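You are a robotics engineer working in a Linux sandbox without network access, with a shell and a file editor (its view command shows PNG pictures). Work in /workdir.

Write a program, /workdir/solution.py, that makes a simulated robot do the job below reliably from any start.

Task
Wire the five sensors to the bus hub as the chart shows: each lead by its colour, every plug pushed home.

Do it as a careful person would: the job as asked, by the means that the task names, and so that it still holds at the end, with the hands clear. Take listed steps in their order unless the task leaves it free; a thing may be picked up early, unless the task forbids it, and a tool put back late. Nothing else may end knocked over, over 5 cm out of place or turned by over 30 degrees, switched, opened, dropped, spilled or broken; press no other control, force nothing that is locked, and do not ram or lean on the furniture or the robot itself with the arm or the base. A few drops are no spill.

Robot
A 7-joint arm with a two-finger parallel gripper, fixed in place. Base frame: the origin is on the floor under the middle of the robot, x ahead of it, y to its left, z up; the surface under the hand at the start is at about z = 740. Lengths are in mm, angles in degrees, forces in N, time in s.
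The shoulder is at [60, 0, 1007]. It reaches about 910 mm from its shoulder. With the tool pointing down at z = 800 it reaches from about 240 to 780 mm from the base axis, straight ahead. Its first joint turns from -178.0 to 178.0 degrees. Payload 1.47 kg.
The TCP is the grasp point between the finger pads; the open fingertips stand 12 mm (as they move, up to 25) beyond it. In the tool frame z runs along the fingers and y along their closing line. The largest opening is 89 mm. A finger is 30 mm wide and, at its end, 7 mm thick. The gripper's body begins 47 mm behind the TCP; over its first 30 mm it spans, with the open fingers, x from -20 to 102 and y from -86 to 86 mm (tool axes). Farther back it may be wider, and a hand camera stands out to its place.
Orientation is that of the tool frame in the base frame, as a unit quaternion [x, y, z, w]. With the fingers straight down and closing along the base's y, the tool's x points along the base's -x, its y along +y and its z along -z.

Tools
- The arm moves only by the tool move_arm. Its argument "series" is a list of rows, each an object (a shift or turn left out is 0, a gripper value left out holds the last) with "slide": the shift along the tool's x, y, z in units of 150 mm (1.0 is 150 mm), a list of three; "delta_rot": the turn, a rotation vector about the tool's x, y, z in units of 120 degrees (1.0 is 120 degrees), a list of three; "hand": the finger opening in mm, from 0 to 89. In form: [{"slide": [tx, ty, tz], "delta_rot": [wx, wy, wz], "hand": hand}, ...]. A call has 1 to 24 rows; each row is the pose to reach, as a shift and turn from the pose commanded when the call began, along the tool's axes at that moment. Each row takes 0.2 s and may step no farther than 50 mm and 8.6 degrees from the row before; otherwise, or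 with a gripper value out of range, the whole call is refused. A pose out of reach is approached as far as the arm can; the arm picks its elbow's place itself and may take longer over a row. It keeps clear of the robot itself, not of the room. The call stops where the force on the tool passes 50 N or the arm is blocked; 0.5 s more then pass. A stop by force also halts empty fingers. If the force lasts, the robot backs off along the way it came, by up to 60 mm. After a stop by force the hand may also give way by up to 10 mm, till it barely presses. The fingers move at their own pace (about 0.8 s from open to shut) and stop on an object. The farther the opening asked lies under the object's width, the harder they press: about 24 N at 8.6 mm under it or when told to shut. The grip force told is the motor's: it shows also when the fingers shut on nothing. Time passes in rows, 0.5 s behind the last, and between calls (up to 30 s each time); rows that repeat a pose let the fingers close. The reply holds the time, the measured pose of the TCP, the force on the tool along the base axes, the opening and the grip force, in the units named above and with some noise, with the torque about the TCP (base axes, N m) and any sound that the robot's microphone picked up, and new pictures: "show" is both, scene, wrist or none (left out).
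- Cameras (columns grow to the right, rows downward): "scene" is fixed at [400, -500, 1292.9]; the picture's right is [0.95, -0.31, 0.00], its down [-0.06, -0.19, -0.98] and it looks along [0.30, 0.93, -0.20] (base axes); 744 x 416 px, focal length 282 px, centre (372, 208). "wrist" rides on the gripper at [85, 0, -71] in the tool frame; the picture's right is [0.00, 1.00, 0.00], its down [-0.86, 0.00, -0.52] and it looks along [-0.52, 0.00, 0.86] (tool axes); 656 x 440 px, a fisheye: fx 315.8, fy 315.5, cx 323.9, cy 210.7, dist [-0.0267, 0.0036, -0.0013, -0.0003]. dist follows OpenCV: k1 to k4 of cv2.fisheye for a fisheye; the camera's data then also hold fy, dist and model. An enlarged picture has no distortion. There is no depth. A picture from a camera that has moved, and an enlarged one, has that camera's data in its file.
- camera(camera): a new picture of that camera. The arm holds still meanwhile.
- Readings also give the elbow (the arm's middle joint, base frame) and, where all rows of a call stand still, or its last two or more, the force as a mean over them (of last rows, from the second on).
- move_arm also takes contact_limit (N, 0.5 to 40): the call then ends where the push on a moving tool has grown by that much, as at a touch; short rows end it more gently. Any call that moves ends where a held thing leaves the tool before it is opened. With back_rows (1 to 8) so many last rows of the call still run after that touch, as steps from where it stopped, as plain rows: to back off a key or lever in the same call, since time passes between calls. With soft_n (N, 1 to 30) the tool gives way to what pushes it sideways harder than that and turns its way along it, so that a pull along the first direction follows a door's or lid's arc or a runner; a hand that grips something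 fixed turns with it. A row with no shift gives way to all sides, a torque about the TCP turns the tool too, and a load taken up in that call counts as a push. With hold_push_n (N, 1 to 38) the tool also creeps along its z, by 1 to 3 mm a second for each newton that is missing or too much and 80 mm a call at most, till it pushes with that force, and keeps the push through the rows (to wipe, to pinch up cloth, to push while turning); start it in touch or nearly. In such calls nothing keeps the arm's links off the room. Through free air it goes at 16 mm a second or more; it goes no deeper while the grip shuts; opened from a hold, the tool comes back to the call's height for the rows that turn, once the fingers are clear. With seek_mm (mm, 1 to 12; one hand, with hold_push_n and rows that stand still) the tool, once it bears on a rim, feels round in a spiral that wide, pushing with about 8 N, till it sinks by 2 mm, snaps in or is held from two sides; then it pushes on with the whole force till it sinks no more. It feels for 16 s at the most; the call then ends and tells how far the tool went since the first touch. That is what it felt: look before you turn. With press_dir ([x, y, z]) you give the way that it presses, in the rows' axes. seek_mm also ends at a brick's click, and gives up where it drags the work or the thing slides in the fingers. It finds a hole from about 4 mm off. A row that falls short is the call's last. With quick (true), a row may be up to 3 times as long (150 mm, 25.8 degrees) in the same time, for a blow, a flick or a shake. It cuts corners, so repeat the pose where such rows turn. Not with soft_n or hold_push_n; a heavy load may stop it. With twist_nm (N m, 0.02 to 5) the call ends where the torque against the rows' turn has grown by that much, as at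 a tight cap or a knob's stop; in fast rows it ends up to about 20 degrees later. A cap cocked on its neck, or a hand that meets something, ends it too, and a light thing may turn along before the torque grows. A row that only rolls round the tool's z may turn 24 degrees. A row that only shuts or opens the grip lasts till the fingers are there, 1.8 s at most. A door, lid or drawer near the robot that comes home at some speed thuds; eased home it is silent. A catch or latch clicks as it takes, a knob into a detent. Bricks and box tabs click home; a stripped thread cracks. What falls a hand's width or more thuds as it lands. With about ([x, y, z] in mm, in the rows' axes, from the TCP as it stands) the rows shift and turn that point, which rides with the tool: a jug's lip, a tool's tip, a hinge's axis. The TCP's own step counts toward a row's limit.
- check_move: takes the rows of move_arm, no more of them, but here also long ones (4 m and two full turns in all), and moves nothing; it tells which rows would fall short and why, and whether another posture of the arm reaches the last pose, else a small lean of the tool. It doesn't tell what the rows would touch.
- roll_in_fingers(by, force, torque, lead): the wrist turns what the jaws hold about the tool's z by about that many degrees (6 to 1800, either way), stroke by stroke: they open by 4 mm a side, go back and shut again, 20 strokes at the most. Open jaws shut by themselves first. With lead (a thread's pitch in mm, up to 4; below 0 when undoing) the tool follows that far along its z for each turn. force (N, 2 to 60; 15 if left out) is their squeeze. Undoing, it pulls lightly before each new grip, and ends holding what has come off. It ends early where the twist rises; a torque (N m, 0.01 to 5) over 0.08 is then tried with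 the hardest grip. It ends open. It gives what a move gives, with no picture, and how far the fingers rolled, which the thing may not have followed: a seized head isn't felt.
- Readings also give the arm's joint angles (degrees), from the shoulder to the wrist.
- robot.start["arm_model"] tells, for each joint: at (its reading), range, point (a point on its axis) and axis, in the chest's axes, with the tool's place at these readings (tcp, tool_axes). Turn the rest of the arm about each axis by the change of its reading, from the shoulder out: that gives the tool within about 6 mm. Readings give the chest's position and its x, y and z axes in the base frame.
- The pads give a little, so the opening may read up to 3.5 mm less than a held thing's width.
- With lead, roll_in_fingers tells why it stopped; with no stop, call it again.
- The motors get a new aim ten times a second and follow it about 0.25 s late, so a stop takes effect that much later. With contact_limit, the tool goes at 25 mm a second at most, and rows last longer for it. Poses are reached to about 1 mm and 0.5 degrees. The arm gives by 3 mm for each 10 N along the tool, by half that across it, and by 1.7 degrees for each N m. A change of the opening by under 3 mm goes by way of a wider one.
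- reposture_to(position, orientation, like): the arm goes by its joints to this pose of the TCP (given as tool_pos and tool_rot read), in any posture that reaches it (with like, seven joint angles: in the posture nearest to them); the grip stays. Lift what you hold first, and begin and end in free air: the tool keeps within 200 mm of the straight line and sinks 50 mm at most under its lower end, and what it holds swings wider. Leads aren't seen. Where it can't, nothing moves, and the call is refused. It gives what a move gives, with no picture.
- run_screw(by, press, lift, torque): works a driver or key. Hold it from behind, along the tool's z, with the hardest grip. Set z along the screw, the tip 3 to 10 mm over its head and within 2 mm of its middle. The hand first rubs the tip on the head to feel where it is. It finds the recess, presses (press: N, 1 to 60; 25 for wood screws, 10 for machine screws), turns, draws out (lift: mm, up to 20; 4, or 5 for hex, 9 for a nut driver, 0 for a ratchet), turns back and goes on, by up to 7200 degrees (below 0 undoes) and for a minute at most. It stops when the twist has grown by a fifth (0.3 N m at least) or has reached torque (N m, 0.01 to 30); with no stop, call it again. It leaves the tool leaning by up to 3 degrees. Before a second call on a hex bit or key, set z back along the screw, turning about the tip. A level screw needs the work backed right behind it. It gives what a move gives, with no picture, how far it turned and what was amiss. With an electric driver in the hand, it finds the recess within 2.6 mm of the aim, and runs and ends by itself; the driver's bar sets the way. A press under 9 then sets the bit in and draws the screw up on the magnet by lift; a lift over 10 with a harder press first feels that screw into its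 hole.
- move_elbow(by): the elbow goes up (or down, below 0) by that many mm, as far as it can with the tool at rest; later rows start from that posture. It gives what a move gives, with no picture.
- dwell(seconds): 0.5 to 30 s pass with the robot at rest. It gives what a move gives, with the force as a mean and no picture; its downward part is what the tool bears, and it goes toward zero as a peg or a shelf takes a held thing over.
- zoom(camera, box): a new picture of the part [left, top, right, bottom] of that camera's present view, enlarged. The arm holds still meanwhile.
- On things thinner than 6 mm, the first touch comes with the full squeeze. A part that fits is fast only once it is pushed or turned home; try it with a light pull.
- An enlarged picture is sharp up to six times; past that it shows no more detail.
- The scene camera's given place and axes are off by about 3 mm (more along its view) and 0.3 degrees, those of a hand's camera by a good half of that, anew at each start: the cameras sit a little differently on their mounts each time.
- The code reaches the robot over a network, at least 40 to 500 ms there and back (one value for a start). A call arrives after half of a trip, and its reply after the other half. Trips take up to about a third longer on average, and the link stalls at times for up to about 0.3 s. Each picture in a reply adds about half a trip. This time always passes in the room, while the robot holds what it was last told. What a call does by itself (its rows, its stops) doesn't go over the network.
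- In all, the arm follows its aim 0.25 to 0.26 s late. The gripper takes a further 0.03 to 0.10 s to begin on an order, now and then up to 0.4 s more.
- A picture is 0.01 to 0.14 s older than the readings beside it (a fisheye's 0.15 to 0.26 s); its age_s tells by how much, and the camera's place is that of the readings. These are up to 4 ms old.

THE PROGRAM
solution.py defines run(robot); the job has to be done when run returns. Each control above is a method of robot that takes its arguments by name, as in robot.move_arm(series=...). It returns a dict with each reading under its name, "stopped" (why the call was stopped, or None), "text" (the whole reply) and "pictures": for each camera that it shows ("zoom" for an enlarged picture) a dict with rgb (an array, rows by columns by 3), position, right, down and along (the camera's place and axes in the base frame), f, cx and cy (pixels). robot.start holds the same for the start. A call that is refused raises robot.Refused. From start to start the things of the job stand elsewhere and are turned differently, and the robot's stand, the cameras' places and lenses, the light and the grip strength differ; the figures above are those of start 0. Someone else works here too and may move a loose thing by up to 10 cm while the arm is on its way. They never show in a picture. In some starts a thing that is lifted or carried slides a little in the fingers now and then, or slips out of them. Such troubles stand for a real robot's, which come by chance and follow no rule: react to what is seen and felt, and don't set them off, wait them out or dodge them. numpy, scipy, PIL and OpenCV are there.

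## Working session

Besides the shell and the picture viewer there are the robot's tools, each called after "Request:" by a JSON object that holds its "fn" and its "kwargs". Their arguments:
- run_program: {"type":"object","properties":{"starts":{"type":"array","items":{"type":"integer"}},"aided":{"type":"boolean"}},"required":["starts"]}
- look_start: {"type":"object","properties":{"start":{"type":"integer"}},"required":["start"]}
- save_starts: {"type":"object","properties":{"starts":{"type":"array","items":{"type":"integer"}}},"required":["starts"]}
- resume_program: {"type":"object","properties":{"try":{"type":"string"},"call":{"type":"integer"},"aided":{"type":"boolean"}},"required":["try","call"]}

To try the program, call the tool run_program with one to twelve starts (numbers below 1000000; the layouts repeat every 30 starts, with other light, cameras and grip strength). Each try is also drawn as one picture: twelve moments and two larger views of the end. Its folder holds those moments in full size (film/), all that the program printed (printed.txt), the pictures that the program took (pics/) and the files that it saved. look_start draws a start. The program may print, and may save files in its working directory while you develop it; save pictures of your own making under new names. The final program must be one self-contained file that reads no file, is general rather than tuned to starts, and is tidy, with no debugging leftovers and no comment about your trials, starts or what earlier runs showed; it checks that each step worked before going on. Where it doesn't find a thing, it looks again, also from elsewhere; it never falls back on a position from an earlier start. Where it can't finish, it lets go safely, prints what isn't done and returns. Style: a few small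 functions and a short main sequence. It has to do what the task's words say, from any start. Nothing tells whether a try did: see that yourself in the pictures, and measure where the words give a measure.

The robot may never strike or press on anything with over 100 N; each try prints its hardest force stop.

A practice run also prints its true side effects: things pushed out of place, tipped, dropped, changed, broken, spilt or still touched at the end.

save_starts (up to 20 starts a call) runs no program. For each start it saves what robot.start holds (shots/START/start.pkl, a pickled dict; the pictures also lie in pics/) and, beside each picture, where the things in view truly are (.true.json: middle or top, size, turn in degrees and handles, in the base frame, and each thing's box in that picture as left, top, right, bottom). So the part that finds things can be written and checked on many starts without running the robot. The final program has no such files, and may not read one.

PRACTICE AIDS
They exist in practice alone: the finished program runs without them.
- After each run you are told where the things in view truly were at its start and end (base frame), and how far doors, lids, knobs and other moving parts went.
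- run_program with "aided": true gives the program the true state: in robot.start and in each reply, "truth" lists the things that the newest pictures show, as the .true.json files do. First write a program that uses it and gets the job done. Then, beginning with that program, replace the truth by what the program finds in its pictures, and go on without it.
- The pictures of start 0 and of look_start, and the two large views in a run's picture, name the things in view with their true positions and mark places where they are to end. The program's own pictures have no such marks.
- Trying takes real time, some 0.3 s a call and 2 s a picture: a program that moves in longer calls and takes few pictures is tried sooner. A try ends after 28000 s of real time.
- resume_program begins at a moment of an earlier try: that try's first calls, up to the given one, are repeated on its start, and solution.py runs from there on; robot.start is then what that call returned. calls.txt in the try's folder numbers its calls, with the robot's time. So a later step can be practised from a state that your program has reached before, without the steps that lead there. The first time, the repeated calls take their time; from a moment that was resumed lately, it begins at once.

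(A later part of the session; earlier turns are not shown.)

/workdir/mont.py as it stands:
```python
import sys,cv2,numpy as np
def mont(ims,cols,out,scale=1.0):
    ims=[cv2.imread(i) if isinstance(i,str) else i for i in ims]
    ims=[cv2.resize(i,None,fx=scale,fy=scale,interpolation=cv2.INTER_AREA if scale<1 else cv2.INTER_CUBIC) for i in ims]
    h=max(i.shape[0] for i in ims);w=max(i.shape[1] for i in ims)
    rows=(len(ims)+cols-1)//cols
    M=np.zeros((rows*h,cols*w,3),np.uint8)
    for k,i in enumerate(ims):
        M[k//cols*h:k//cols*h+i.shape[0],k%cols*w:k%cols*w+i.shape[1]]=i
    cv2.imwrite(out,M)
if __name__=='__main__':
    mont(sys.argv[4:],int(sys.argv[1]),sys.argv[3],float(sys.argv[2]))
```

```bash
cd /workdir; python3 mont.py 4 0.75 v/w.png shots/{10..29}/pics/000_wrist.png; cat > lay.py <<'E'
import json,pickle,numpy as np
for i in range(30):
    th={}
    for c in('scene','wrist'):
        for t in json.load(open(f'shots/{i}/pics/000_{c}.true.json'))['things']:
            th[(t['name'],tuple(t['centre']))]=t
    s=pickle.load(open(f'shots/{i}/start.pkl','rb'))
    print(i,s['tool_pos'],set(k[0] for k in th if 'plug' not in k[0] and 'lead' not in k[0]))
    print('   ',' '.join(f"{k[0][:3]}({k[1][0]:.0f},{k[1][1]:.0f},{k[1][2]:.0f},{t['yaw']:.0f},{t['tilt']})" for k,t in th.items() if 'plug' in k[0]))
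E
python3 lay.py
```

```text
0 [230.4, 314.2, 1075.5] set()
    red(234,636,746,-24,90) red(278,617,746,-24,90) yel(453,333,746,-18,90) yel(499,318,746,-18,90) gre(494,450,746,-51,91) gre(525,413,746,-51,90) blu(183,733,746,-20,90) blu(228,716,746,-20,91) bla(397,524,746,-35,90) bla(437,497,746,-35,90)
1 [214.7, 375.8, 1085.0] set()
    red(296,629,746,-61,90) red(320,587,746,-61,90) yel(548,380,746,-74,90) yel(561,334,746,-74,90) gre(431,446,746,-56,90) gre(457,406,746,-56,90) blu(147,734,746,-33,90) blu(187,708,746,-33,90) bla(333,526,746,-51,90) bla(363,488,746,-51,90)
2 [200.0, 330.1, 1097.8] set()
    red(285,610,746,-26,90) red(327,588,746,-28,90) yel(475,286,746,-23,90) yel(519,268,746,-23,90) gre(456,460,746,-76,90) gre(467,414,746,-76,90) blu(178,618,746,-54,90) blu(205,579,746,-54,90) bla(392,544,746,-57,90) bla(416,507,746,-60,90)
3 [499.9, 80.9, 1017.8] set()
    red(532,274,746,-88,90) red(533,226,746,-88,90) yel(439,-48,746,-105,90) yel(427,-94,746,-105,90) gre(475,70,746,-88,90) gre(476,22,746,-88,90) blu(507,395,746,-94,90) blu(504,347,746,-94,90) bla(554,179,746,-98,90) bla(547,131,746,-98,90)
4 [285.7, 318.8, 1047.7] {'orange brush block'}
    red(298,399,746,-25,90) red(342,378,746,-25,90) yel(604,238,746,-46,90) yel(638,204,746,-46,90) gre(498,345,746,-47,90) gre(530,310,746,-47,90) blu(211,523,746,-36,90) blu(250,495,746,-36,90) bla(419,441,746,-52,90) bla(449,403,746,-52,90)
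5 [346.2, 134.4, 1037.2] set()
    red(228,569,746,-22,90) red(274,552,746,-17,90) yel(378,326,746,-34,90) yel(418,300,746,-34,90) gre(419,472,746,-60,90) gre(443,431,746,-60,90) blu(137,738,746,-38,90) blu(175,708,746,-38,90) bla(343,582,746,-51,90) bla(361,527,746,-43,90)
6 [148.0, 361.3, 1003.1] {'knurled ring nut'}
    red(336,533,746,-69,90) red(354,488,746,-69,90) yel(589,343,746,-48,90) yel(621,307,746,-48,90) gre(466,406,746,-17,90) gre(512,391,746,-25,90) blu(243,642,746,-43,90) blu(278,610,746,-43,90) bla(413,481,746,-47,90) bla(446,446,746,-47,90)
7 [426.0, 280.8, 1026.9] set()
    red(309,552,746,-21,90) red(354,534,746,-21,90) yel(558,316,746,-53,90) yel(588,278,746,-53,90) gre(339,383,746,-49,90) gre(370,346,746,-49,90) blu(191,620,746,-25,90) blu(235,600,746,-25,90) bla(379,489,746,-15,90) bla(425,476,746,-15,90)
8 [391.4, -16.3, 1094.5] set()
    red(566,185,746,-117,90) red(549,139,746,-107,90) yel(462,-142,746,-65,90) yel(482,-186,746,-65,90) gre(484,-40,746,-74,90) gre(497,-87,746,-74,90) blu(530,284,746,-59,90) blu(556,242,746,-52,87) bla(477,67,746,-71,90) bla(493,21,746,-71,90)
9 [126.4, 348.0, 1007.3] {'orange brush block'}
    red(332,464,746,-32,90) red(366,434,746,-35,90) yel(566,289,746,-60,90) yel(590,247,746,-60,90) gre(431,298,746,-69,90) gre(448,253,746,-69,90) blu(226,607,746,-50,90) blu(257,571,746,-50,90) bla(460,395,746,-58,90) bla(481,352,746,-66,90)
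10 [52.3, 441.2, 1050.4] {'orange brush block'}
    red(253,617,746,-63,90) red(275,575,746,-63,90) yel(466,367,746,-34,90) yel(506,339,746,-34,90) gre(385,480,746,-61,90) gre(408,438,746,-61,90) blu(109,608,746,-42,90) blu(145,576,746,-42,90) bla(270,476,746,-68,90) bla(288,432,746,-68,90)
11 [54.4, 502.4, 1097.5] {'orange brush block'}
    red(202,567,746,-55,90) red(215,520,746,-63,89) yel(487,323,746,-55,90) yel(515,284,746,-55,90) gre(353,427,746,-51,90) gre(383,389,746,-51,90) blu(97,598,746,-13,90) blu(146,592,746,-8,88) bla(312,549,746,-40,90) bla(348,518,746,-40,90)
12 [71.6, 386.1, 1107.1] set()
    red(319,595,746,-48,90) red(351,559,746,-48,90) yel(420,271,746,-74,90) yel(437,256,746,-71,90) gre(400,425,746,-52,90) gre(440,396,746,-41,90) blu(229,628,746,-72,90) blu(244,583,746,-72,90) bla(441,498,746,-48,90) bla(465,455,746,-46,90)
13 [51.3, 354.7, 1037.7] {'knurled ring nut'}
    red(317,452,746,-25,90) red(360,432,746,-25,90) yel(476,293,746,-47,90) yel(509,258,746,-47,90) gre(529,331,746,-50,90) gre(560,295,746,-50,90) blu(243,577,746,-29,90) blu(285,554,746,-29,90) bla(439,488,746,-37,90) bla(478,459,746,-37,90)
14 [367.7, 371.6, 1091.2] set()
    red(201,540,746,-75,90) red(214,494,746,-75,90) yel(501,330,746,-61,90) yel(528,289,746,-64,90) gre(366,394,746,-34,90) gre(392,361,746,-45,90) blu(192,630,746,-9,90) blu(240,623,746,-8,90) bla(327,511,746,-40,90) bla(364,480,746,-40,90)
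15 [403.8, 225.9, 1042.5] set()
    red(224,602,746,-24,90) red(268,583,746,-24,90) yel(427,368,746,-76,90) yel(432,322,746,-73,90) gre(346,455,746,-48,90) gre(379,419,746,-49,90) blu(89,642,746,-56,90) blu(116,602,746,-56,90) bla(256,505,746,-44,89) bla(292,472,746,-44,90)
16 [246.9, 305.5, 1062.6] set()
    red(336,539,746,-47,90) red(369,504,746,-46,90) yel(568,275,746,-26,90) yel(611,254,746,-26,90) gre(462,316,746,-39,90) gre(500,286,746,-39,90) blu(241,566,746,-27,90) blu(275,540,746,-29,90) bla(409,396,746,-42,90) bla(445,364,746,-42,90)
17 [378.4, 266.5, 1089.5] set()
    red(297,554,746,-73,90) red(311,508,746,-73,90) yel(554,266,746,-67,90) yel(573,222,746,-67,90) gre(450,317,746,-61,90) gre(475,276,746,-64,90) blu(197,665,746,-83,90) blu(203,617,746,-83,90) bla(407,440,746,-32,90) bla(448,413,746,-32,90)
18 [375.2, 379.8, 1077.8] set()
    red(261,479,746,-65,90) red(281,436,746,-65,90) yel(550,247,746,-22,90) yel(595,229,746,-22,90) gre(322,362,746,-59,90) gre(347,320,746,-59,90) blu(189,628,746,-68,90) blu(206,584,746,-68,90) bla(436,416,746,-46,90) bla(470,382,746,-46,90)
19 [15.8, 479.2, 1044.5] {'orange brush block'}
    red(271,569,746,-54,90) red(299,530,746,-54,90) yel(550,297,746,-32,90) yel(591,272,746,-32,90) gre(371,338,746,-15,90) gre(418,326,746,-15,90) blu(169,676,746,-37,90) blu(208,647,746,-37,90) bla(370,494,746,-62,90) bla(392,452,746,-62,90)
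20 [360.8, 140.4, 1110.5] set()
    red(565,244,746,-105,90) red(553,197,746,-105,90) yel(542,-85,746,-107,90) yel(525,-130,746,-109,90) gre(549,26,746,-74,90) gre(553,-8,746,-74,90) blu(471,330,746,-84,90) blu(476,282,746,-84,90) bla(529,156,746,-100,90) bla(521,109,746,-100,90)
21 [272.4, 333.3, 1098.8] set()
    red(284,482,746,-16,90) red(326,460,746,-16,90) yel(544,338,746,-49,90) yel(569,282,746,-45,90) gre(482,395,746,-18,90) gre(529,384,746,-14,90) blu(204,617,746,-19,90) blu(250,601,746,-19,90) bla(384,433,746,-39,90) bla(426,410,746,-38,90)
22 [148.9, 395.4, 1036.8] {'orange brush block'}
    red(328,476,746,-69,90) red(342,430,746,-76,90) yel(573,229,746,-60,90) yel(604,192,746,-58,90) gre(503,344,746,-30,90) gre(541,315,746,-31,90) blu(256,605,746,-44,90) blu(289,570,746,-45,90) bla(407,450,746,-69,90) bla(424,405,746,-69,90)
23 [410.0, 214.9, 1055.3] set()
    red(249,631,746,-73,91) red(264,585,746,-73,90) yel(417,321,746,-75,90) yel(427,274,746,-80,90) gre(288,402,746,-34,90) gre(327,373,746,-34,90) blu(165,650,746,-72,90) blu(180,604,746,-72,90) bla(327,514,746,-62,90) bla(350,472,746,-62,90)
24 [386.9, 58.8, 1061.6] set()
    red(260,511,746,-34,90) red(299,484,746,-34,90) yel(383,343,746,-37,90) yel(422,314,746,-37,90) gre(484,396,746,-37,90) gre(522,367,746,-37,90) blu(170,672,746,-68,90) blu(188,628,746,-68,90) bla(345,557,746,-12,90) bla(392,547,746,-12,90)
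25 [234.7, 310.0, 1067.2] set()
    red(326,608,746,-60,90) red(350,567,746,-60,90) yel(474,299,746,-64,90) yel(495,256,746,-64,90) gre(428,444,746,-50,90) gre(459,407,746,-50,90) blu(195,690,746,-50,90) blu(226,653,746,-50,90) bla(342,493,746,-43,90) bla(377,460,746,-43,90)
26 [-41.2, 419.7, 1010.9] {'knurled ring nut'}
    red(215,555,746,-30,90) red(257,532,746,-30,90) yel(407,301,746,-38,90) yel(444,271,746,-39,90) gre(421,390,746,-40,90) gre(473,388,746,-28,90) blu(164,703,746,-65,90) blu(185,660,746,-65,90) bla(291,488,746,-19,90) bla(337,472,746,-19,90)
27 [197.7, 318.2, 1105.0] set()
    red(187,575,746,-31,90) red(229,550,746,-31,90) yel(475,323,746,-73,88) yel(487,276,746,-70,90) gre(383,402,746,-20,90) gre(429,387,746,-21,90) blu(102,629,746,-60,90) blu(126,588,746,-60,90) bla(300,477,746,-45,90) bla(334,443,746,-45,90)
28 [434.3, -187.1, 1081.7] set()
    red(468,265,746,-66,90) red(488,221,746,-66,90) yel(554,-101,746,-85,90) yel(559,-149,746,-85,90) gre(522,62,746,-81,90) gre(530,14,746,-81,90) blu(433,356,746,-116,90) blu(412,313,746,-116,90) bla(556,215,746,-113,90) bla(537,171,746,-113,90)
29 [405.5, 245.2, 1107.5] set()
    red(279,660,746,-62,88) red(290,599,746,-66,88) yel(444,385,746,-11,90) yel(491,376,746,-11,90) gre(373,459,746,-45,90) gre(407,425,746,-45,90) blu(194,719,746,-9,90) blu(240,707,746,-10,91) bla(266,540,746,-40,90) bla(302,509,746,-40,90)
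```

View /workdir/v/w.png

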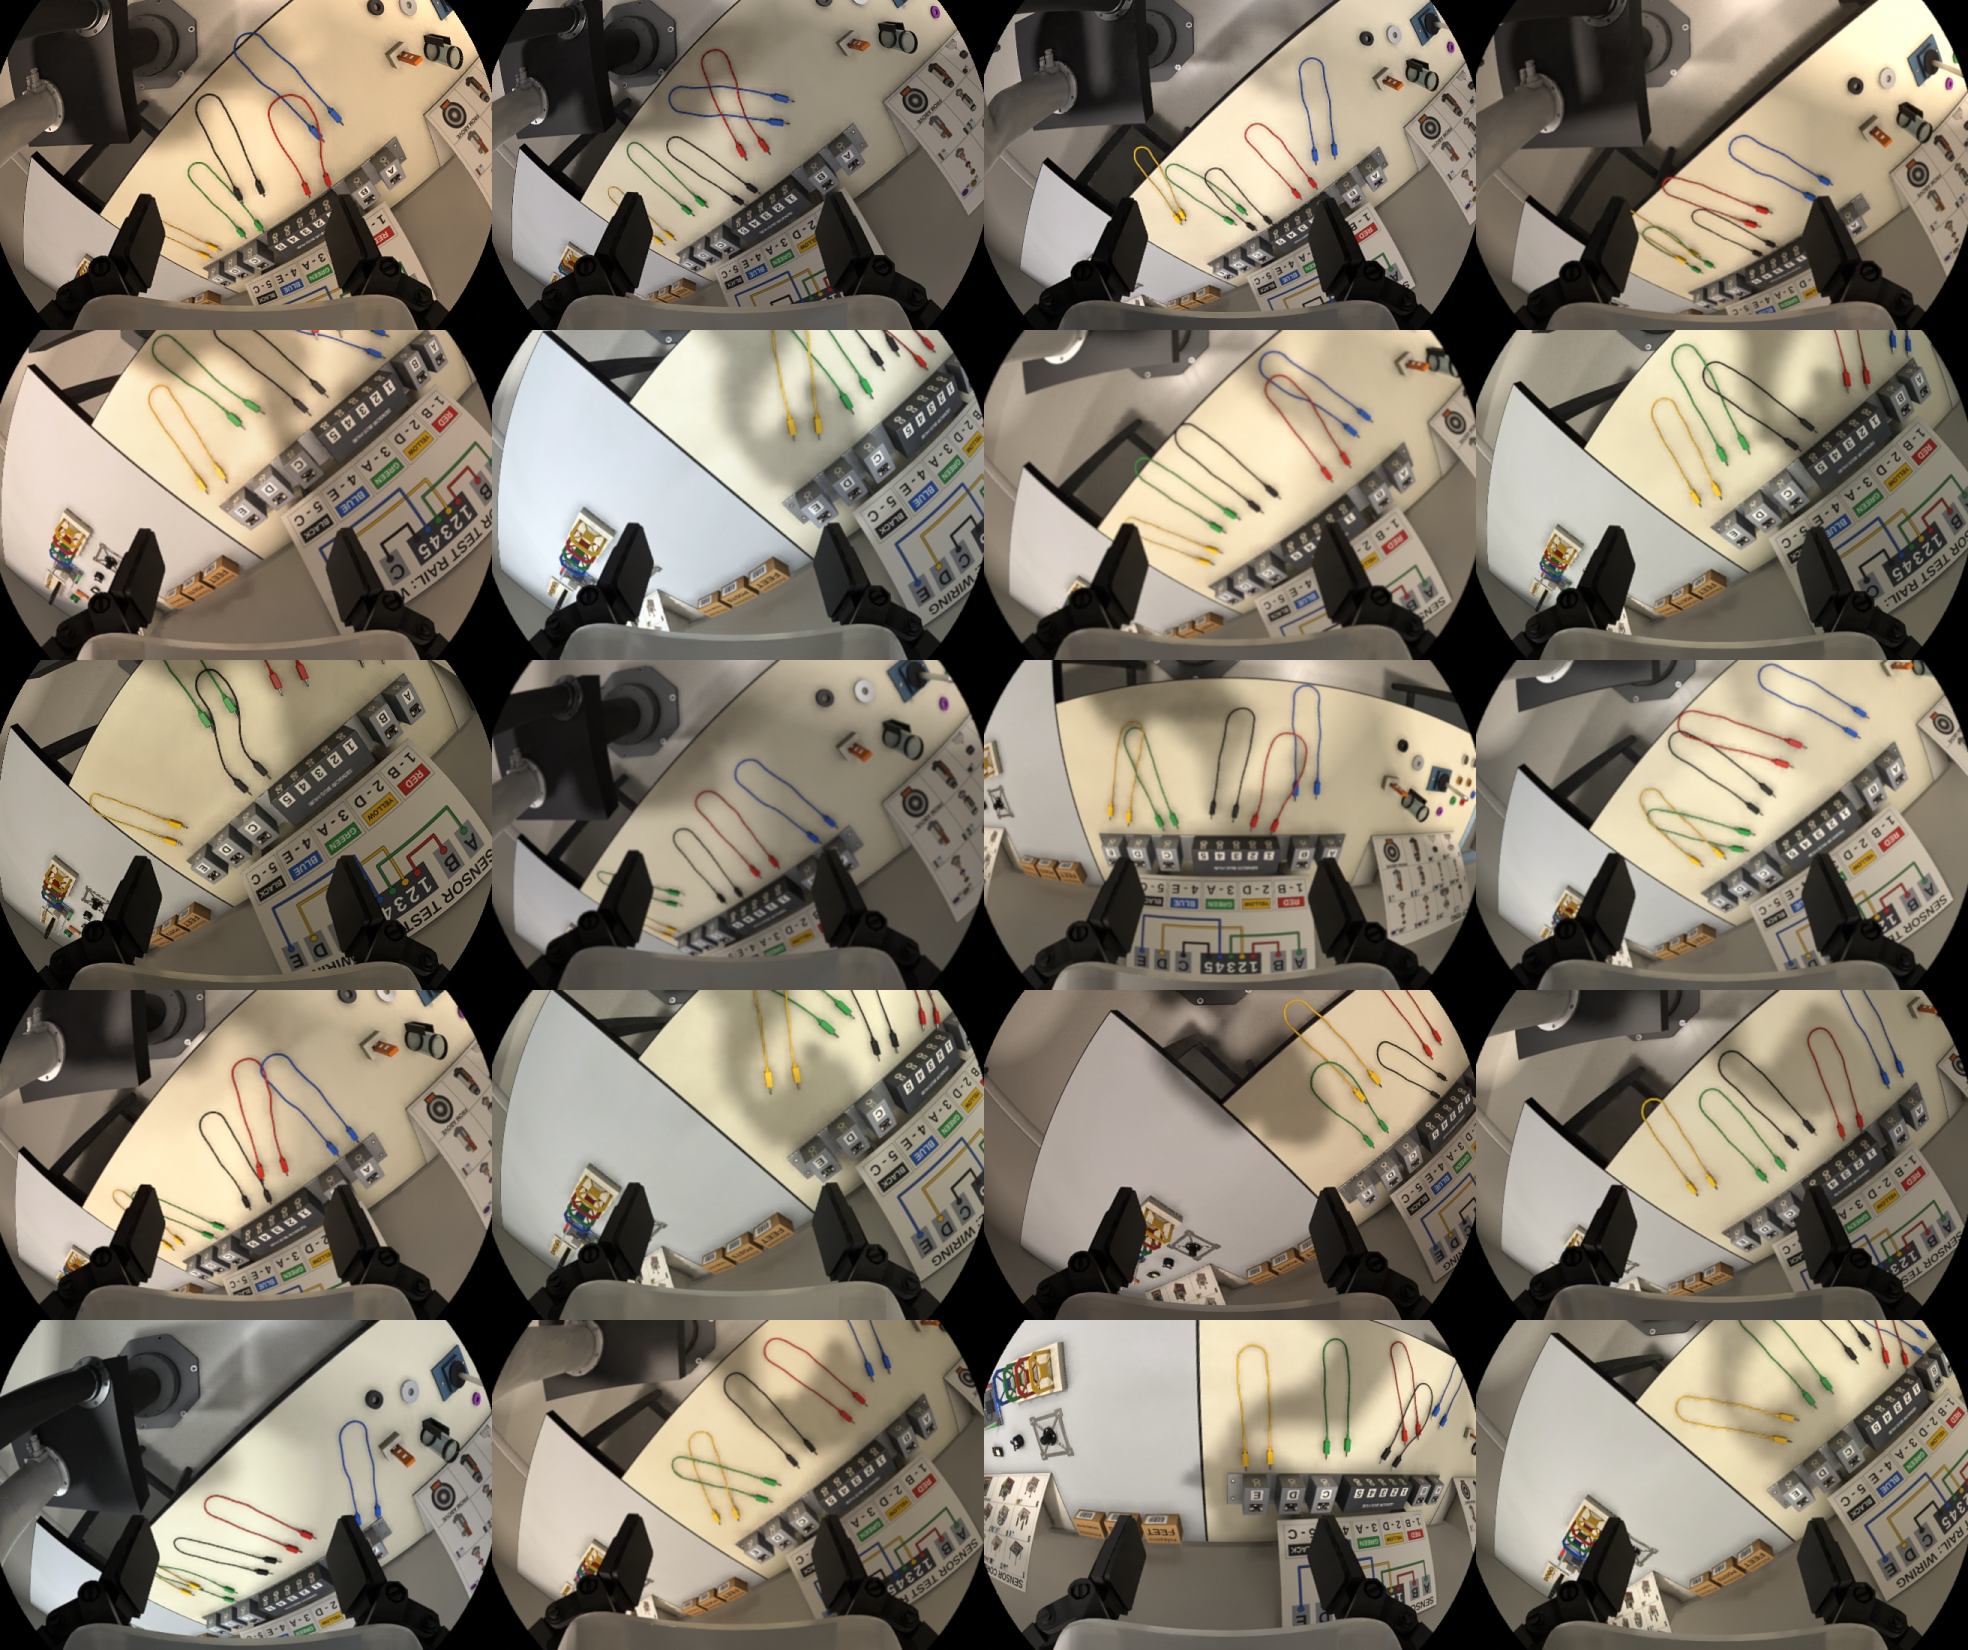

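```bash
cd /workdir; cat > base.py <<'E'
import numpy as np, cv2, pickle
from scipy.spatial.transform import Rotation as Rot

def tool_axes(heading, pitch=0.0):
    """fingers down, camera looking along heading; pitch>0 leans the fingers forward"""
    h=np.radians(heading); f=np.array([np.cos(h),np.sin(h),0.]); l=np.array([-f[1],f[0],0.])
    R=np.column_stack([-f,l,[0,0,-1.]])
    return Rot.from_rotvec(-l*np.radians(pitch)).as_matrix()@R

class Arm:
    def __init__(s,robot):
        s.r=robot; s.last=robot.start
        s.p=np.array(s.last['tool_pos'],float); s.R=Rot.from_quat(s.last['tool_rot']).as_matrix()
    def rows(s,p,R,step=45,turn=8,hand=None):
        d=s.R.T@(np.array(p)-s.p); w=Rot.from_matrix(s.R.T@R).as_rotvec(degrees=True)
        n=int(max(1,np.ceil(np.linalg.norm(d)/step),np.ceil(np.linalg.norm(w)/turn)))
        return d,w,n
    def go(s,p,R=None,hand=None,step=45,turn=8,hold=0,**kw):
        R=s.R if R is None else R
        p=np.array(p,float)
        while True:
            d,w,n=s.rows(p,R,step,turn)
            m=min(n,24-hold)
            rows=[dict(slide=list(d*k/n/150),delta_rot=list(w*k/n/120)) for k in range(1,m+1)]
            if hand is not None:
                for r in rows:r['hand']=hand
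            if m==n: rows+=[rows[-1]]*hold
            s.last=s.r.move_arm(series=rows,**(kw if m==n else {k:v for k,v in kw.items() if k!='show'}))
            s.p=s.p+s.R@d*m/n; s.R=s.R@Rot.from_rotvec(w*m/n,degrees=True).as_matrix()
            if s.last['stopped']:
                s.p=np.array(s.last['tool_pos'],float); s.R=Rot.from_quat(s.last['tool_rot']).as_matrix()
                return s.last
            if m==n: return s.last
E
cat > ex1.py <<'E'
def run(robot):
    a=Arm(robot)
    out=[]
    def snap(r):
        print(r['text'],a.p); out.append(r)
    snap(a.go([480,130,1000],tool_axes(0),show='both'))
    snap(a.go([540,130,860],tool_axes(0),show='wrist'))
    snap(robot.zoom(camera='wrist',box=[220,150,430,290]))
    snap(a.go([570,130,800],tool_axes(0),show='both'))
    snap(robot.zoom(camera='wrist',box=[220,200,430,340]))
    snap(a.go([500,130,840],tool_axes(0,35),show='both'))
    snap(robot.zoom(camera='wrist',box=[220,100,430,240]))
    snap(a.go([500,130,940],tool_axes(0,35),show='both'))
    snap(a.go([500,130,940],tool_axes(0,35),hand=12,hold=5,show='both'))
    pickle.dump(out,open('ex1.pkl','wb'))
E
cat base.py ex1.py > solution.py
```

```text
(no output)
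```

Request:
{"fn": "run_program", "kwargs": {"starts": [3], "aided": true}}

```text
start 3: the program ran to its end; ended at 11 s after 9 calls; force stops 0; side effects: none; picture: runs/004_start3/film.png
truly, at the start (base frame, mm): red lead middle [405.0, 246.0, 742.0]; red plug middle [532.0, 274.0, 746.0], turned -88.0 degrees; red plug middle [533.0, 226.0, 746.0], turned -88.0 degrees; yellow lead middle [310.0, -38.0, 742.0]; yellow plug middle [439.0, -48.0, 746.0], turned -105.0 degrees; yellow plug middle [427.0, -94.0, 746.0], turned -105.0 degrees; green lead middle [348.0, 41.0, 742.0]; green plug middle [475.0, 70.0, 746.0], turned -88.0 degrees; green plug middle [476.0, 22.0, 746.0], turned -88.0 degrees; blue lead middle [378.0, 380.0, 742.0]; blue plug middle [507.0, 395.0, 746.0], turned -94.0 degrees; blue plug middle [504.0, 347.0, 746.0], turned -94.0 degrees; black lead middle [424.0, 172.0, 742.0]; black plug middle [554.0, 179.0, 746.0], turned -98.0 degrees; black plug middle [547.0, 131.0, 746.0], turned -98.0 degrees
truly, at the end (base frame, mm): red lead middle [405.0, 246.0, 742.0]; red plug middle [532.0, 274.0, 746.0], turned -88.0 degrees; red plug middle [533.0, 226.0, 746.0], turned -88.0 degrees; yellow lead middle [310.0, -38.0, 742.0]; yellow plug middle [439.0, -48.0, 746.0], turned -105.0 degrees; yellow plug middle [427.0, -94.0, 746.0], turned -105.0 degrees; green lead middle [348.0, 41.0, 742.0]; green plug middle [475.0, 70.0, 746.0], turned -88.0 degrees; green plug middle [476.0, 22.0, 746.0], turned -88.0 degrees; blue lead middle [378.0, 380.0, 742.0]; blue plug middle [507.0, 395.0, 746.0], turned -94.0 degrees; blue plug middle [504.0, 347.0, 746.0], turned -94.0 degrees; black lead middle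 [424.0, 172.0, 742.0]; black plug middle [554.0, 179.0, 746.0], turned -98.0 degrees; black plug middle [547.0, 131.0, 746.0], turned -98.0 degrees; orange brush block middle [440.0, 525.0, 777.0], turned -90.0 degrees
 1007.1]
chest axes: [[1.0, 0.0, 0.0], [0.0, 1.0, 0.0], [0.0, 0.0, 1.0]] [ 480.  130. 1000.]
t: 2.8
tool_pos: [540.4, 130.3, 858.0]
tool_rot: [0.0, 1.0, -0.001, -0.001]
ft_force: [-1.2, -0.5, -0.2]
ft_torque: [-0.03, 0.01, -0.04]
opening: 88.8
grasp_force: 0.0
joint angles: [131.9, -33.2, -109.9, 117.3, -38.1, 56.7, -138.2]
elbow: [215.4, -98.0, 1241.5]
joints allow a turn about the tool's z of: [330.0, -50.0]
chest position: [-0.1, -0.0, 1007.1]
chest axes: [[1.0, 0.0, 0.0], [0.0, 1.0, 0.0], [0.0, 0.0, 1.0]] [540. 130. 860.]
2.93 times; it has an f, cx and cy of its own [540. 130. 860.]
t: 4.0
tool_pos: [568.4, 130.8, 799.3]
tool_rot: [-0.001, 1.0, 0.0, -0.001]
ft_force: [0.5, 0.5, 0.3]
ft_torque: [-0.03, 0.01, 0.03]
opening: 88.8
grasp_force: 0.1
joint angles: [141.8, -41.7, -120.9, 112.2, -45.4, 53.3, -135.7]
elbow: [256.0, -97.2, 1209.5]
joints allow a turn about the tool's z of: [330.0, -50.0]
chest position: [-0.1, -0.0, 1007.1]
chest axes: [[1.0, 0.0, 0.0], [0.0, 1.0, 0.0], [0.0, 0.0, 1.0]] [570. 130. 800.]
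2.80 times; it has an f, cx and cy of its own [570. 130. 800.]
t: 6.1
tool_pos: [500.5, 130.6, 838.7]
tool_rot: [-0.002, 0.954, -0.001, 0.301]
ft_force: [0.6, 0.4, -1.2]
ft_torque: [-0.01, -0.02, 0.02]
opening: 88.8
grasp_force: 0.1
joint angles: [134.9, -5.6, -123.9, 143.6, -99.2, 10.1, -74.6]
elbow: [130.7, -9.9, 1295.5]
joints allow a turn about the tool's z of: [250.0, -100.0]
chest position: [-0.1, -0.0, 1007.1]
chest axes: [[1.0, 0.0, 0.0], [0.0, 1.0, 0.0], [0.0, 0.0, 1.0]] [500. 130. 840.]
2.86 times; it has an f, cx and cy of its own [500. 130. 840.]
t: 7.9
tool_pos: [500.8, 130.1, 939.6]
tool_rot: [-0.002, 0.954, 0.0, 0.3]
ft_force: [-0.5, 0.5, 0.3]
ft_torque: [-0.06, -0.01, -0.01]
opening: 88.8
grasp_force: 0.1
joint angles: [172.1, 17.2, -154.7, 152.3, -17.7, 10.4, -145.1]
elbow: [22.9, 26.3, 1301.0]
joints allow a turn about the tool's z of: [350.0, -30.0]
chest position: [-0.2, -0.0, 1007.1]
chest axes: [[1.0, 0.0, 0.0001], [0.0, 1.0, 0.0], [-0.0001, 0.0, 1.0]] [500. 130. 940.]
t: 10.6
tool_pos: [501.2, 129.6, 940.1]
tool_rot: [0.0, 0.954, 0.0, 0.301]
ft_force: [0.2, -0.4, -0.1]
mean force: [0.02, -0.09, 0.08]
ft_torque: [0.01, 0.03, 0.02]
opening: 12.4
grasp_force: 0.0
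joint angles: [171.7, 17.3, -154.4, 152.3, -17.9, 10.4, -144.8]
elbow: [22.9, 26.3, 1301.0]
joints allow a turn about the tool's z of: [350.0, -30.0]
chest position: [-0.1, -0.0, 1007.1]
chest axes: [[1.0, 0.0, 0.0], [0.0, 1.0, 0.0], [0.0, 0.0, 1.0]] [500. 130. 940.]
```

```bash
cd /workdir; ls -R runs/004_start3; cat runs/004_start3/calls.txt; head -20 runs/004_start3/printed.txt; cat runs/004_start3/pics/*zoom*.json; python3 mont.py 3 1 v/w.png runs/004_start3/pics/*[tm].png
```

```text
runs/004_start3:
calls.txt
ex1.pkl
film
film.png
pics
printed.txt
solution.py

runs/004_start3/film:
00_0s.png
01_1s.png
02_1s.png
03_4s.png
04_4s.png
05_6s.png
06_6s.png
07_8s.png
08_8s.png
09_11s.png
10_11s.png
11_11s.png

runs/004_start3/pics:
000_scene.json
000_scene.png
000_wrist.json
000_wrist.png
001_scene.json
001_scene.png
001_wrist.json
001_wrist.png
002_wrist.json
002_wrist.png
003_zoom.json
003_zoom.png
004_scene.json
004_scene.png
004_wrist.json
004_wrist.png
005_zoom.json
005_zoom.png
006_scene.json
006_scene.png
006_wrist.json
006_wrist.png
007_zoom.json
007_zoom.png
008_scene.json
008_scene.png
008_wrist.json
008_wrist.png
009_scene.json
009_scene.png
009_wrist.json
009_wrist.png
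1 1.0 s move_arm
2 2.8 s move_arm
3 2.9 s zoom
4 4.0 s move_arm
5 4.3 s zoom
6 6.1 s move_arm
7 6.4 s zoom
8 7.9 s move_arm
9 10.6 s move_arm
t: 1.0
tool_pos: [483.0, 129.7, 999.4]
tool_rot: [0.0, 1.0, -0.002, 0.0]
ft_force: [0.2, -0.4, 0.7]
ft_torque: [0.02, 0.03, -0.02]
opening: 88.8
grasp_force: 0.1
joint angles: [100.2, -26.8, -71.7, 117.1, -26.7, 73.8, -141.4]
elbow: [130.5, -107.7, 1275.1]
joints allow a turn about the tool's z of: [330.0, -60.0]
chest position: [-0.1, -0.0, 1007.1]
chest axes: [[1.0, 0.0, 0.0], [0.0, 1.0, 0.0], [0.0, 0.0, 1.0]] [ 480.  130. 1000.]
t: 2.8
tool_pos: [540.4, 130.3, 858.0]
tool_rot: [0.0, 1.0, -0.001, -0.001]
ft_force: [-1.2, -0.5, -0.2]
ft_torque: [-0.03, 0.01, -0.04]
opening: 88.8
grasp_force: 0.0
joint angles: [131.9, -33.2, -109.9, 117.3, -38.1, 56.7, -138.2]
{"position": [455.6, 131.2, 928.8], "right": [-0.0001, 1.0, 0.0001], "down": [0.8557, 0.0, 0.5174], "along": [0.5174, 0.0002, -0.8557], "f": 924.1, "cx": 323.9, "cy": 297.7, "age_s": 0.196}{"position": [483.1, 131.3, 870.0], "right": [0.0006, 1.0, -0.0003], "down": [0.856, -0.0003, 0.5171], "along": [0.5171, -0.0006, -0.856], "f": 885.1, "cx": 324.1, "cy": 141.2, "age_s": 0.205}{"position": [390.9, 131.4, 848.3], "right": [-0.0028, 1.0, -0.0012], "down": [0.4046, 0.0023, 0.9145], "along": [0.9145, 0.0021, -0.4046], "f": 901.9, "cx": 324.2, "cy": 457.4, "age_s": 0.177}
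```

View /workdir/v/w.png

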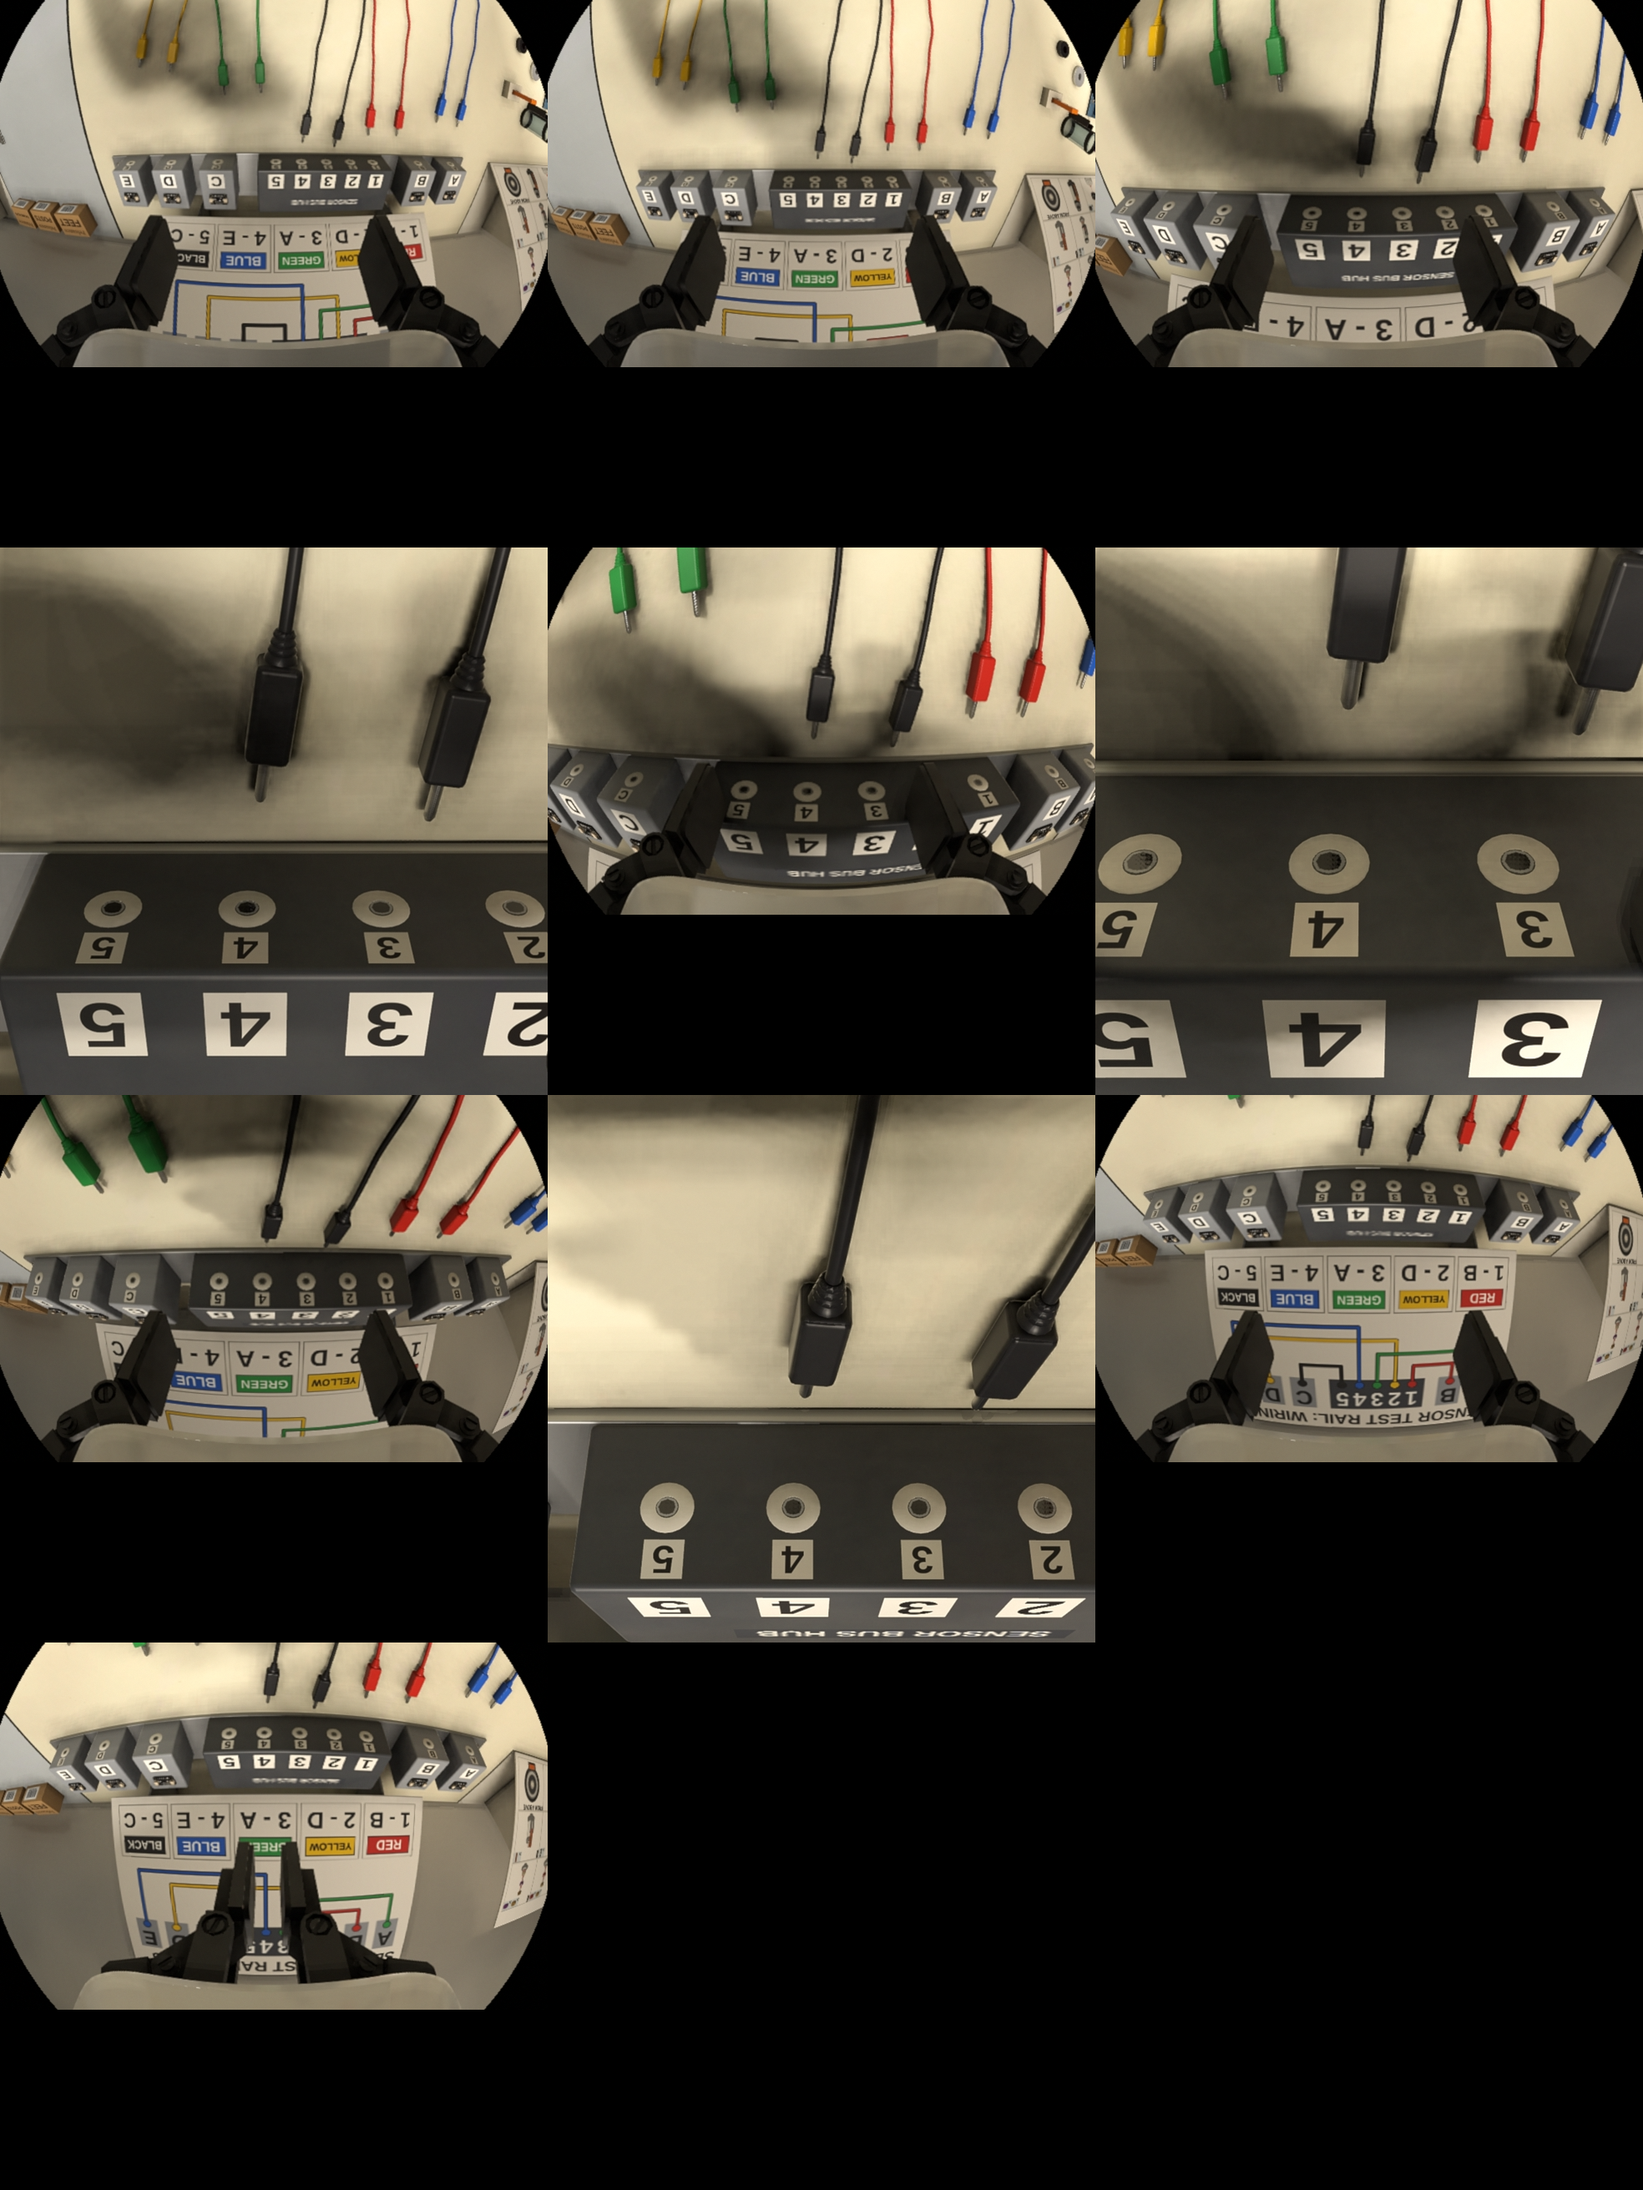

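```bash
cd /workdir; cat > cam.py <<'E'
import numpy as np, cv2, json
def load(path):
    d=json.load(open(path.replace('.png','.json')))
    d={k:(np.array(v) if isinstance(v,list) else v) for k,v in d.items()}
    d['rgb']=cv2.imread(path)[:,:,::-1].copy()
    return d
def axes(c): return np.array([c['right'],c['down'],c['along']],float)
def project(c,P):
    q=(np.asarray(P,float)-c['position'])@axes(c).T
    x,y,z=q[...,0],q[...,1],q[...,2]
    if c.get('model')=='fisheye':
        r=np.hypot(x,y)+1e-9; t=np.arctan2(r,z); k=c['dist']; t2=t*t
        s=t*(1+t2*(k[0]+t2*(k[1]+t2*(k[2]+t2*k[3]))))/r
    else: s=1/np.maximum(z,1e-6)
    return np.stack([c['cx']+c['f']*x*s,c['cy']+c.get('fy',c['f'])*y*s],-1)
def ray(c,uv):
    uv=np.asarray(uv,float)
    x=(uv[...,0]-c['cx'])/c['f']; y=(uv[...,1]-c['cy'])/c.get('fy',c['f'])
    if c.get('model')=='fisheye':
        d=np.hypot(x,y)+1e-9; t=d.copy(); k=c['dist']
        for _ in range(8):
            t2=t*t; t=d/(1+t2*(k[0]+t2*(k[1]+t2*(k[2]+t2*k[3]))))
        q=np.stack([x/d*np.sin(t),y/d*np.sin(t),np.cos(t)],-1)
    else:
        q=np.stack([x,y,np.ones_like(x)],-1); q/=np.linalg.norm(q,axis=-1,keepdims=True)
    return q@axes(c)
def tri(obs):
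    A=np.zeros((3,3));b=np.zeros(3)
    for c,uv in obs:
        d=ray(c,uv);M=np.eye(3)-np.outer(d,d);A+=M;b+=M@c['position']
    P=np.linalg.solve(A,b)
    return P,[np.round(project(c,P)-uv,1) for c,uv in obs]
def plane(c,o,ex,ey,xr,yr,res):
    xs=np.arange(xr[0],xr[1],res);ys=np.arange(yr[0],yr[1],res)
    P=np.array(o,float)+xs[None,:,None]*np.array(ex,float)+ys[:,None,None]*np.array(ey,float)
    uv=project(c,P).astype(np.float32)
    return cv2.remap(c['rgb'],uv[...,0],uv[...,1],cv2.INTER_CUBIC)
E
python3 - <<'E'
from cam import *
d='runs/004_start3/pics/'
z3,z5,z7=[load(d+f'00{i}_zoom.png') for i in (3,5,7)]
print(z3['rgb'].shape)
k=1968/1659
def m(x,y,c,r): return (x*k-656*c,y*k-656*r)
for n,obs in {'s5':[(z3,m(114,917,0,1)),(z5,m(1151,870,2,1)),(z7,m(673.5,1522,1,2))],
 's4':[(z3,m(249.5,917,0,1)),(z5,m(1342,871,2,1)),(z7,m(801,1522,1,2))],
 's3':[(z3,m(385,917,0,1)),(z5,m(1533,871,2,1)),(z7,m(928,1522,1,2))],
 'toplabel4 front':[(z3,m(247,1003,0,1)),(z5,m(1337,1010,2,1)),(z7,m(800,1614,1,2))],
 'toplabel4 back':[(z3,m(248,1066,0,1)),(z5,m(1340,1088,2,1)),(z7,m(800,1633,1,2))],
 'top edge':[(z3,m(248,987,0,1)),(z5,m(1338,990,2,1)),(z7,m(800,1607,1,2))],
 'pintip':[(z3,m(262,810,0,1)),(z5,m(1362,716,2,1)),(z7,m(812,1411,1,2))],
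 }.items(): print(n,*tri(obs))
E
```

```text
(656, 656, 3)
s5 [584.49035122  89.9437266  771.95672367] [array([-1.2, -0. ]), array([ 2.9, -0.5]), array([-0.6,  0.4])]
s4 [584.93811266 124.81942448 771.64176056] [array([-1.5,  0.6]), array([ 2.8, -1.2]), array([-0.4,  0.2])]
s3 [585.24184965 159.84631341 771.36995966] [array([-1.8,  0.9]), array([ 2.3, -1.1]), array([ 0.2, -0.1])]
toplabel4 front [590.99022342 124.79778864 795.77883442] [array([-1.4,  0.2]), array([ 2.5, -0.6]), array([-0.2,  0.1])]
toplabel4 back [612.88627128 124.50286921 795.76036754] [array([-2.1,  0.4]), array([ 1.2, -0.9]), array([1.2, 0.2])]
top edge [586.68010496 125.01623083 795.07539154] [array([-1.8,  0.8]), array([ 2.3, -1.8]), array([0.3, 0.3])]
pintip [567.90615185 127.97408904 746.46538303] [array([-0.9,  0.4]), array([ 1.3, -0.6]), array([0.1, 0. ])]
```

```bash
cd /workdir; python3 - <<'E'
from cam import *
from mont import mont
d='runs/004_start3/pics/'
w=[load(d+f'00{i}_wrist.png') for i in (1,2,4,6,8)]
ims=[]
for c in w[1:]:
    ims.append(plane(c,[585.2,130,740],[0,-1,0],[0,0,-1],(-300,300),(-65,10),1/3)[:,:,::-1])
for c in (w[0],w[1]):
    ims.append(plane(c,[585.2,130,795.7],[0,-1,0],[-1,0,0],(-300,300),(-70,5),1/3)[:,:,::-1])
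ims.append(plane(w[0],[585.2,130,742],[0,-1,0],[-1,0,0],(-300,300),(-30,45),1/3)[:,:,::-1])
mont(ims,1,'v/a.png')
E
```

```text
(no output)
```

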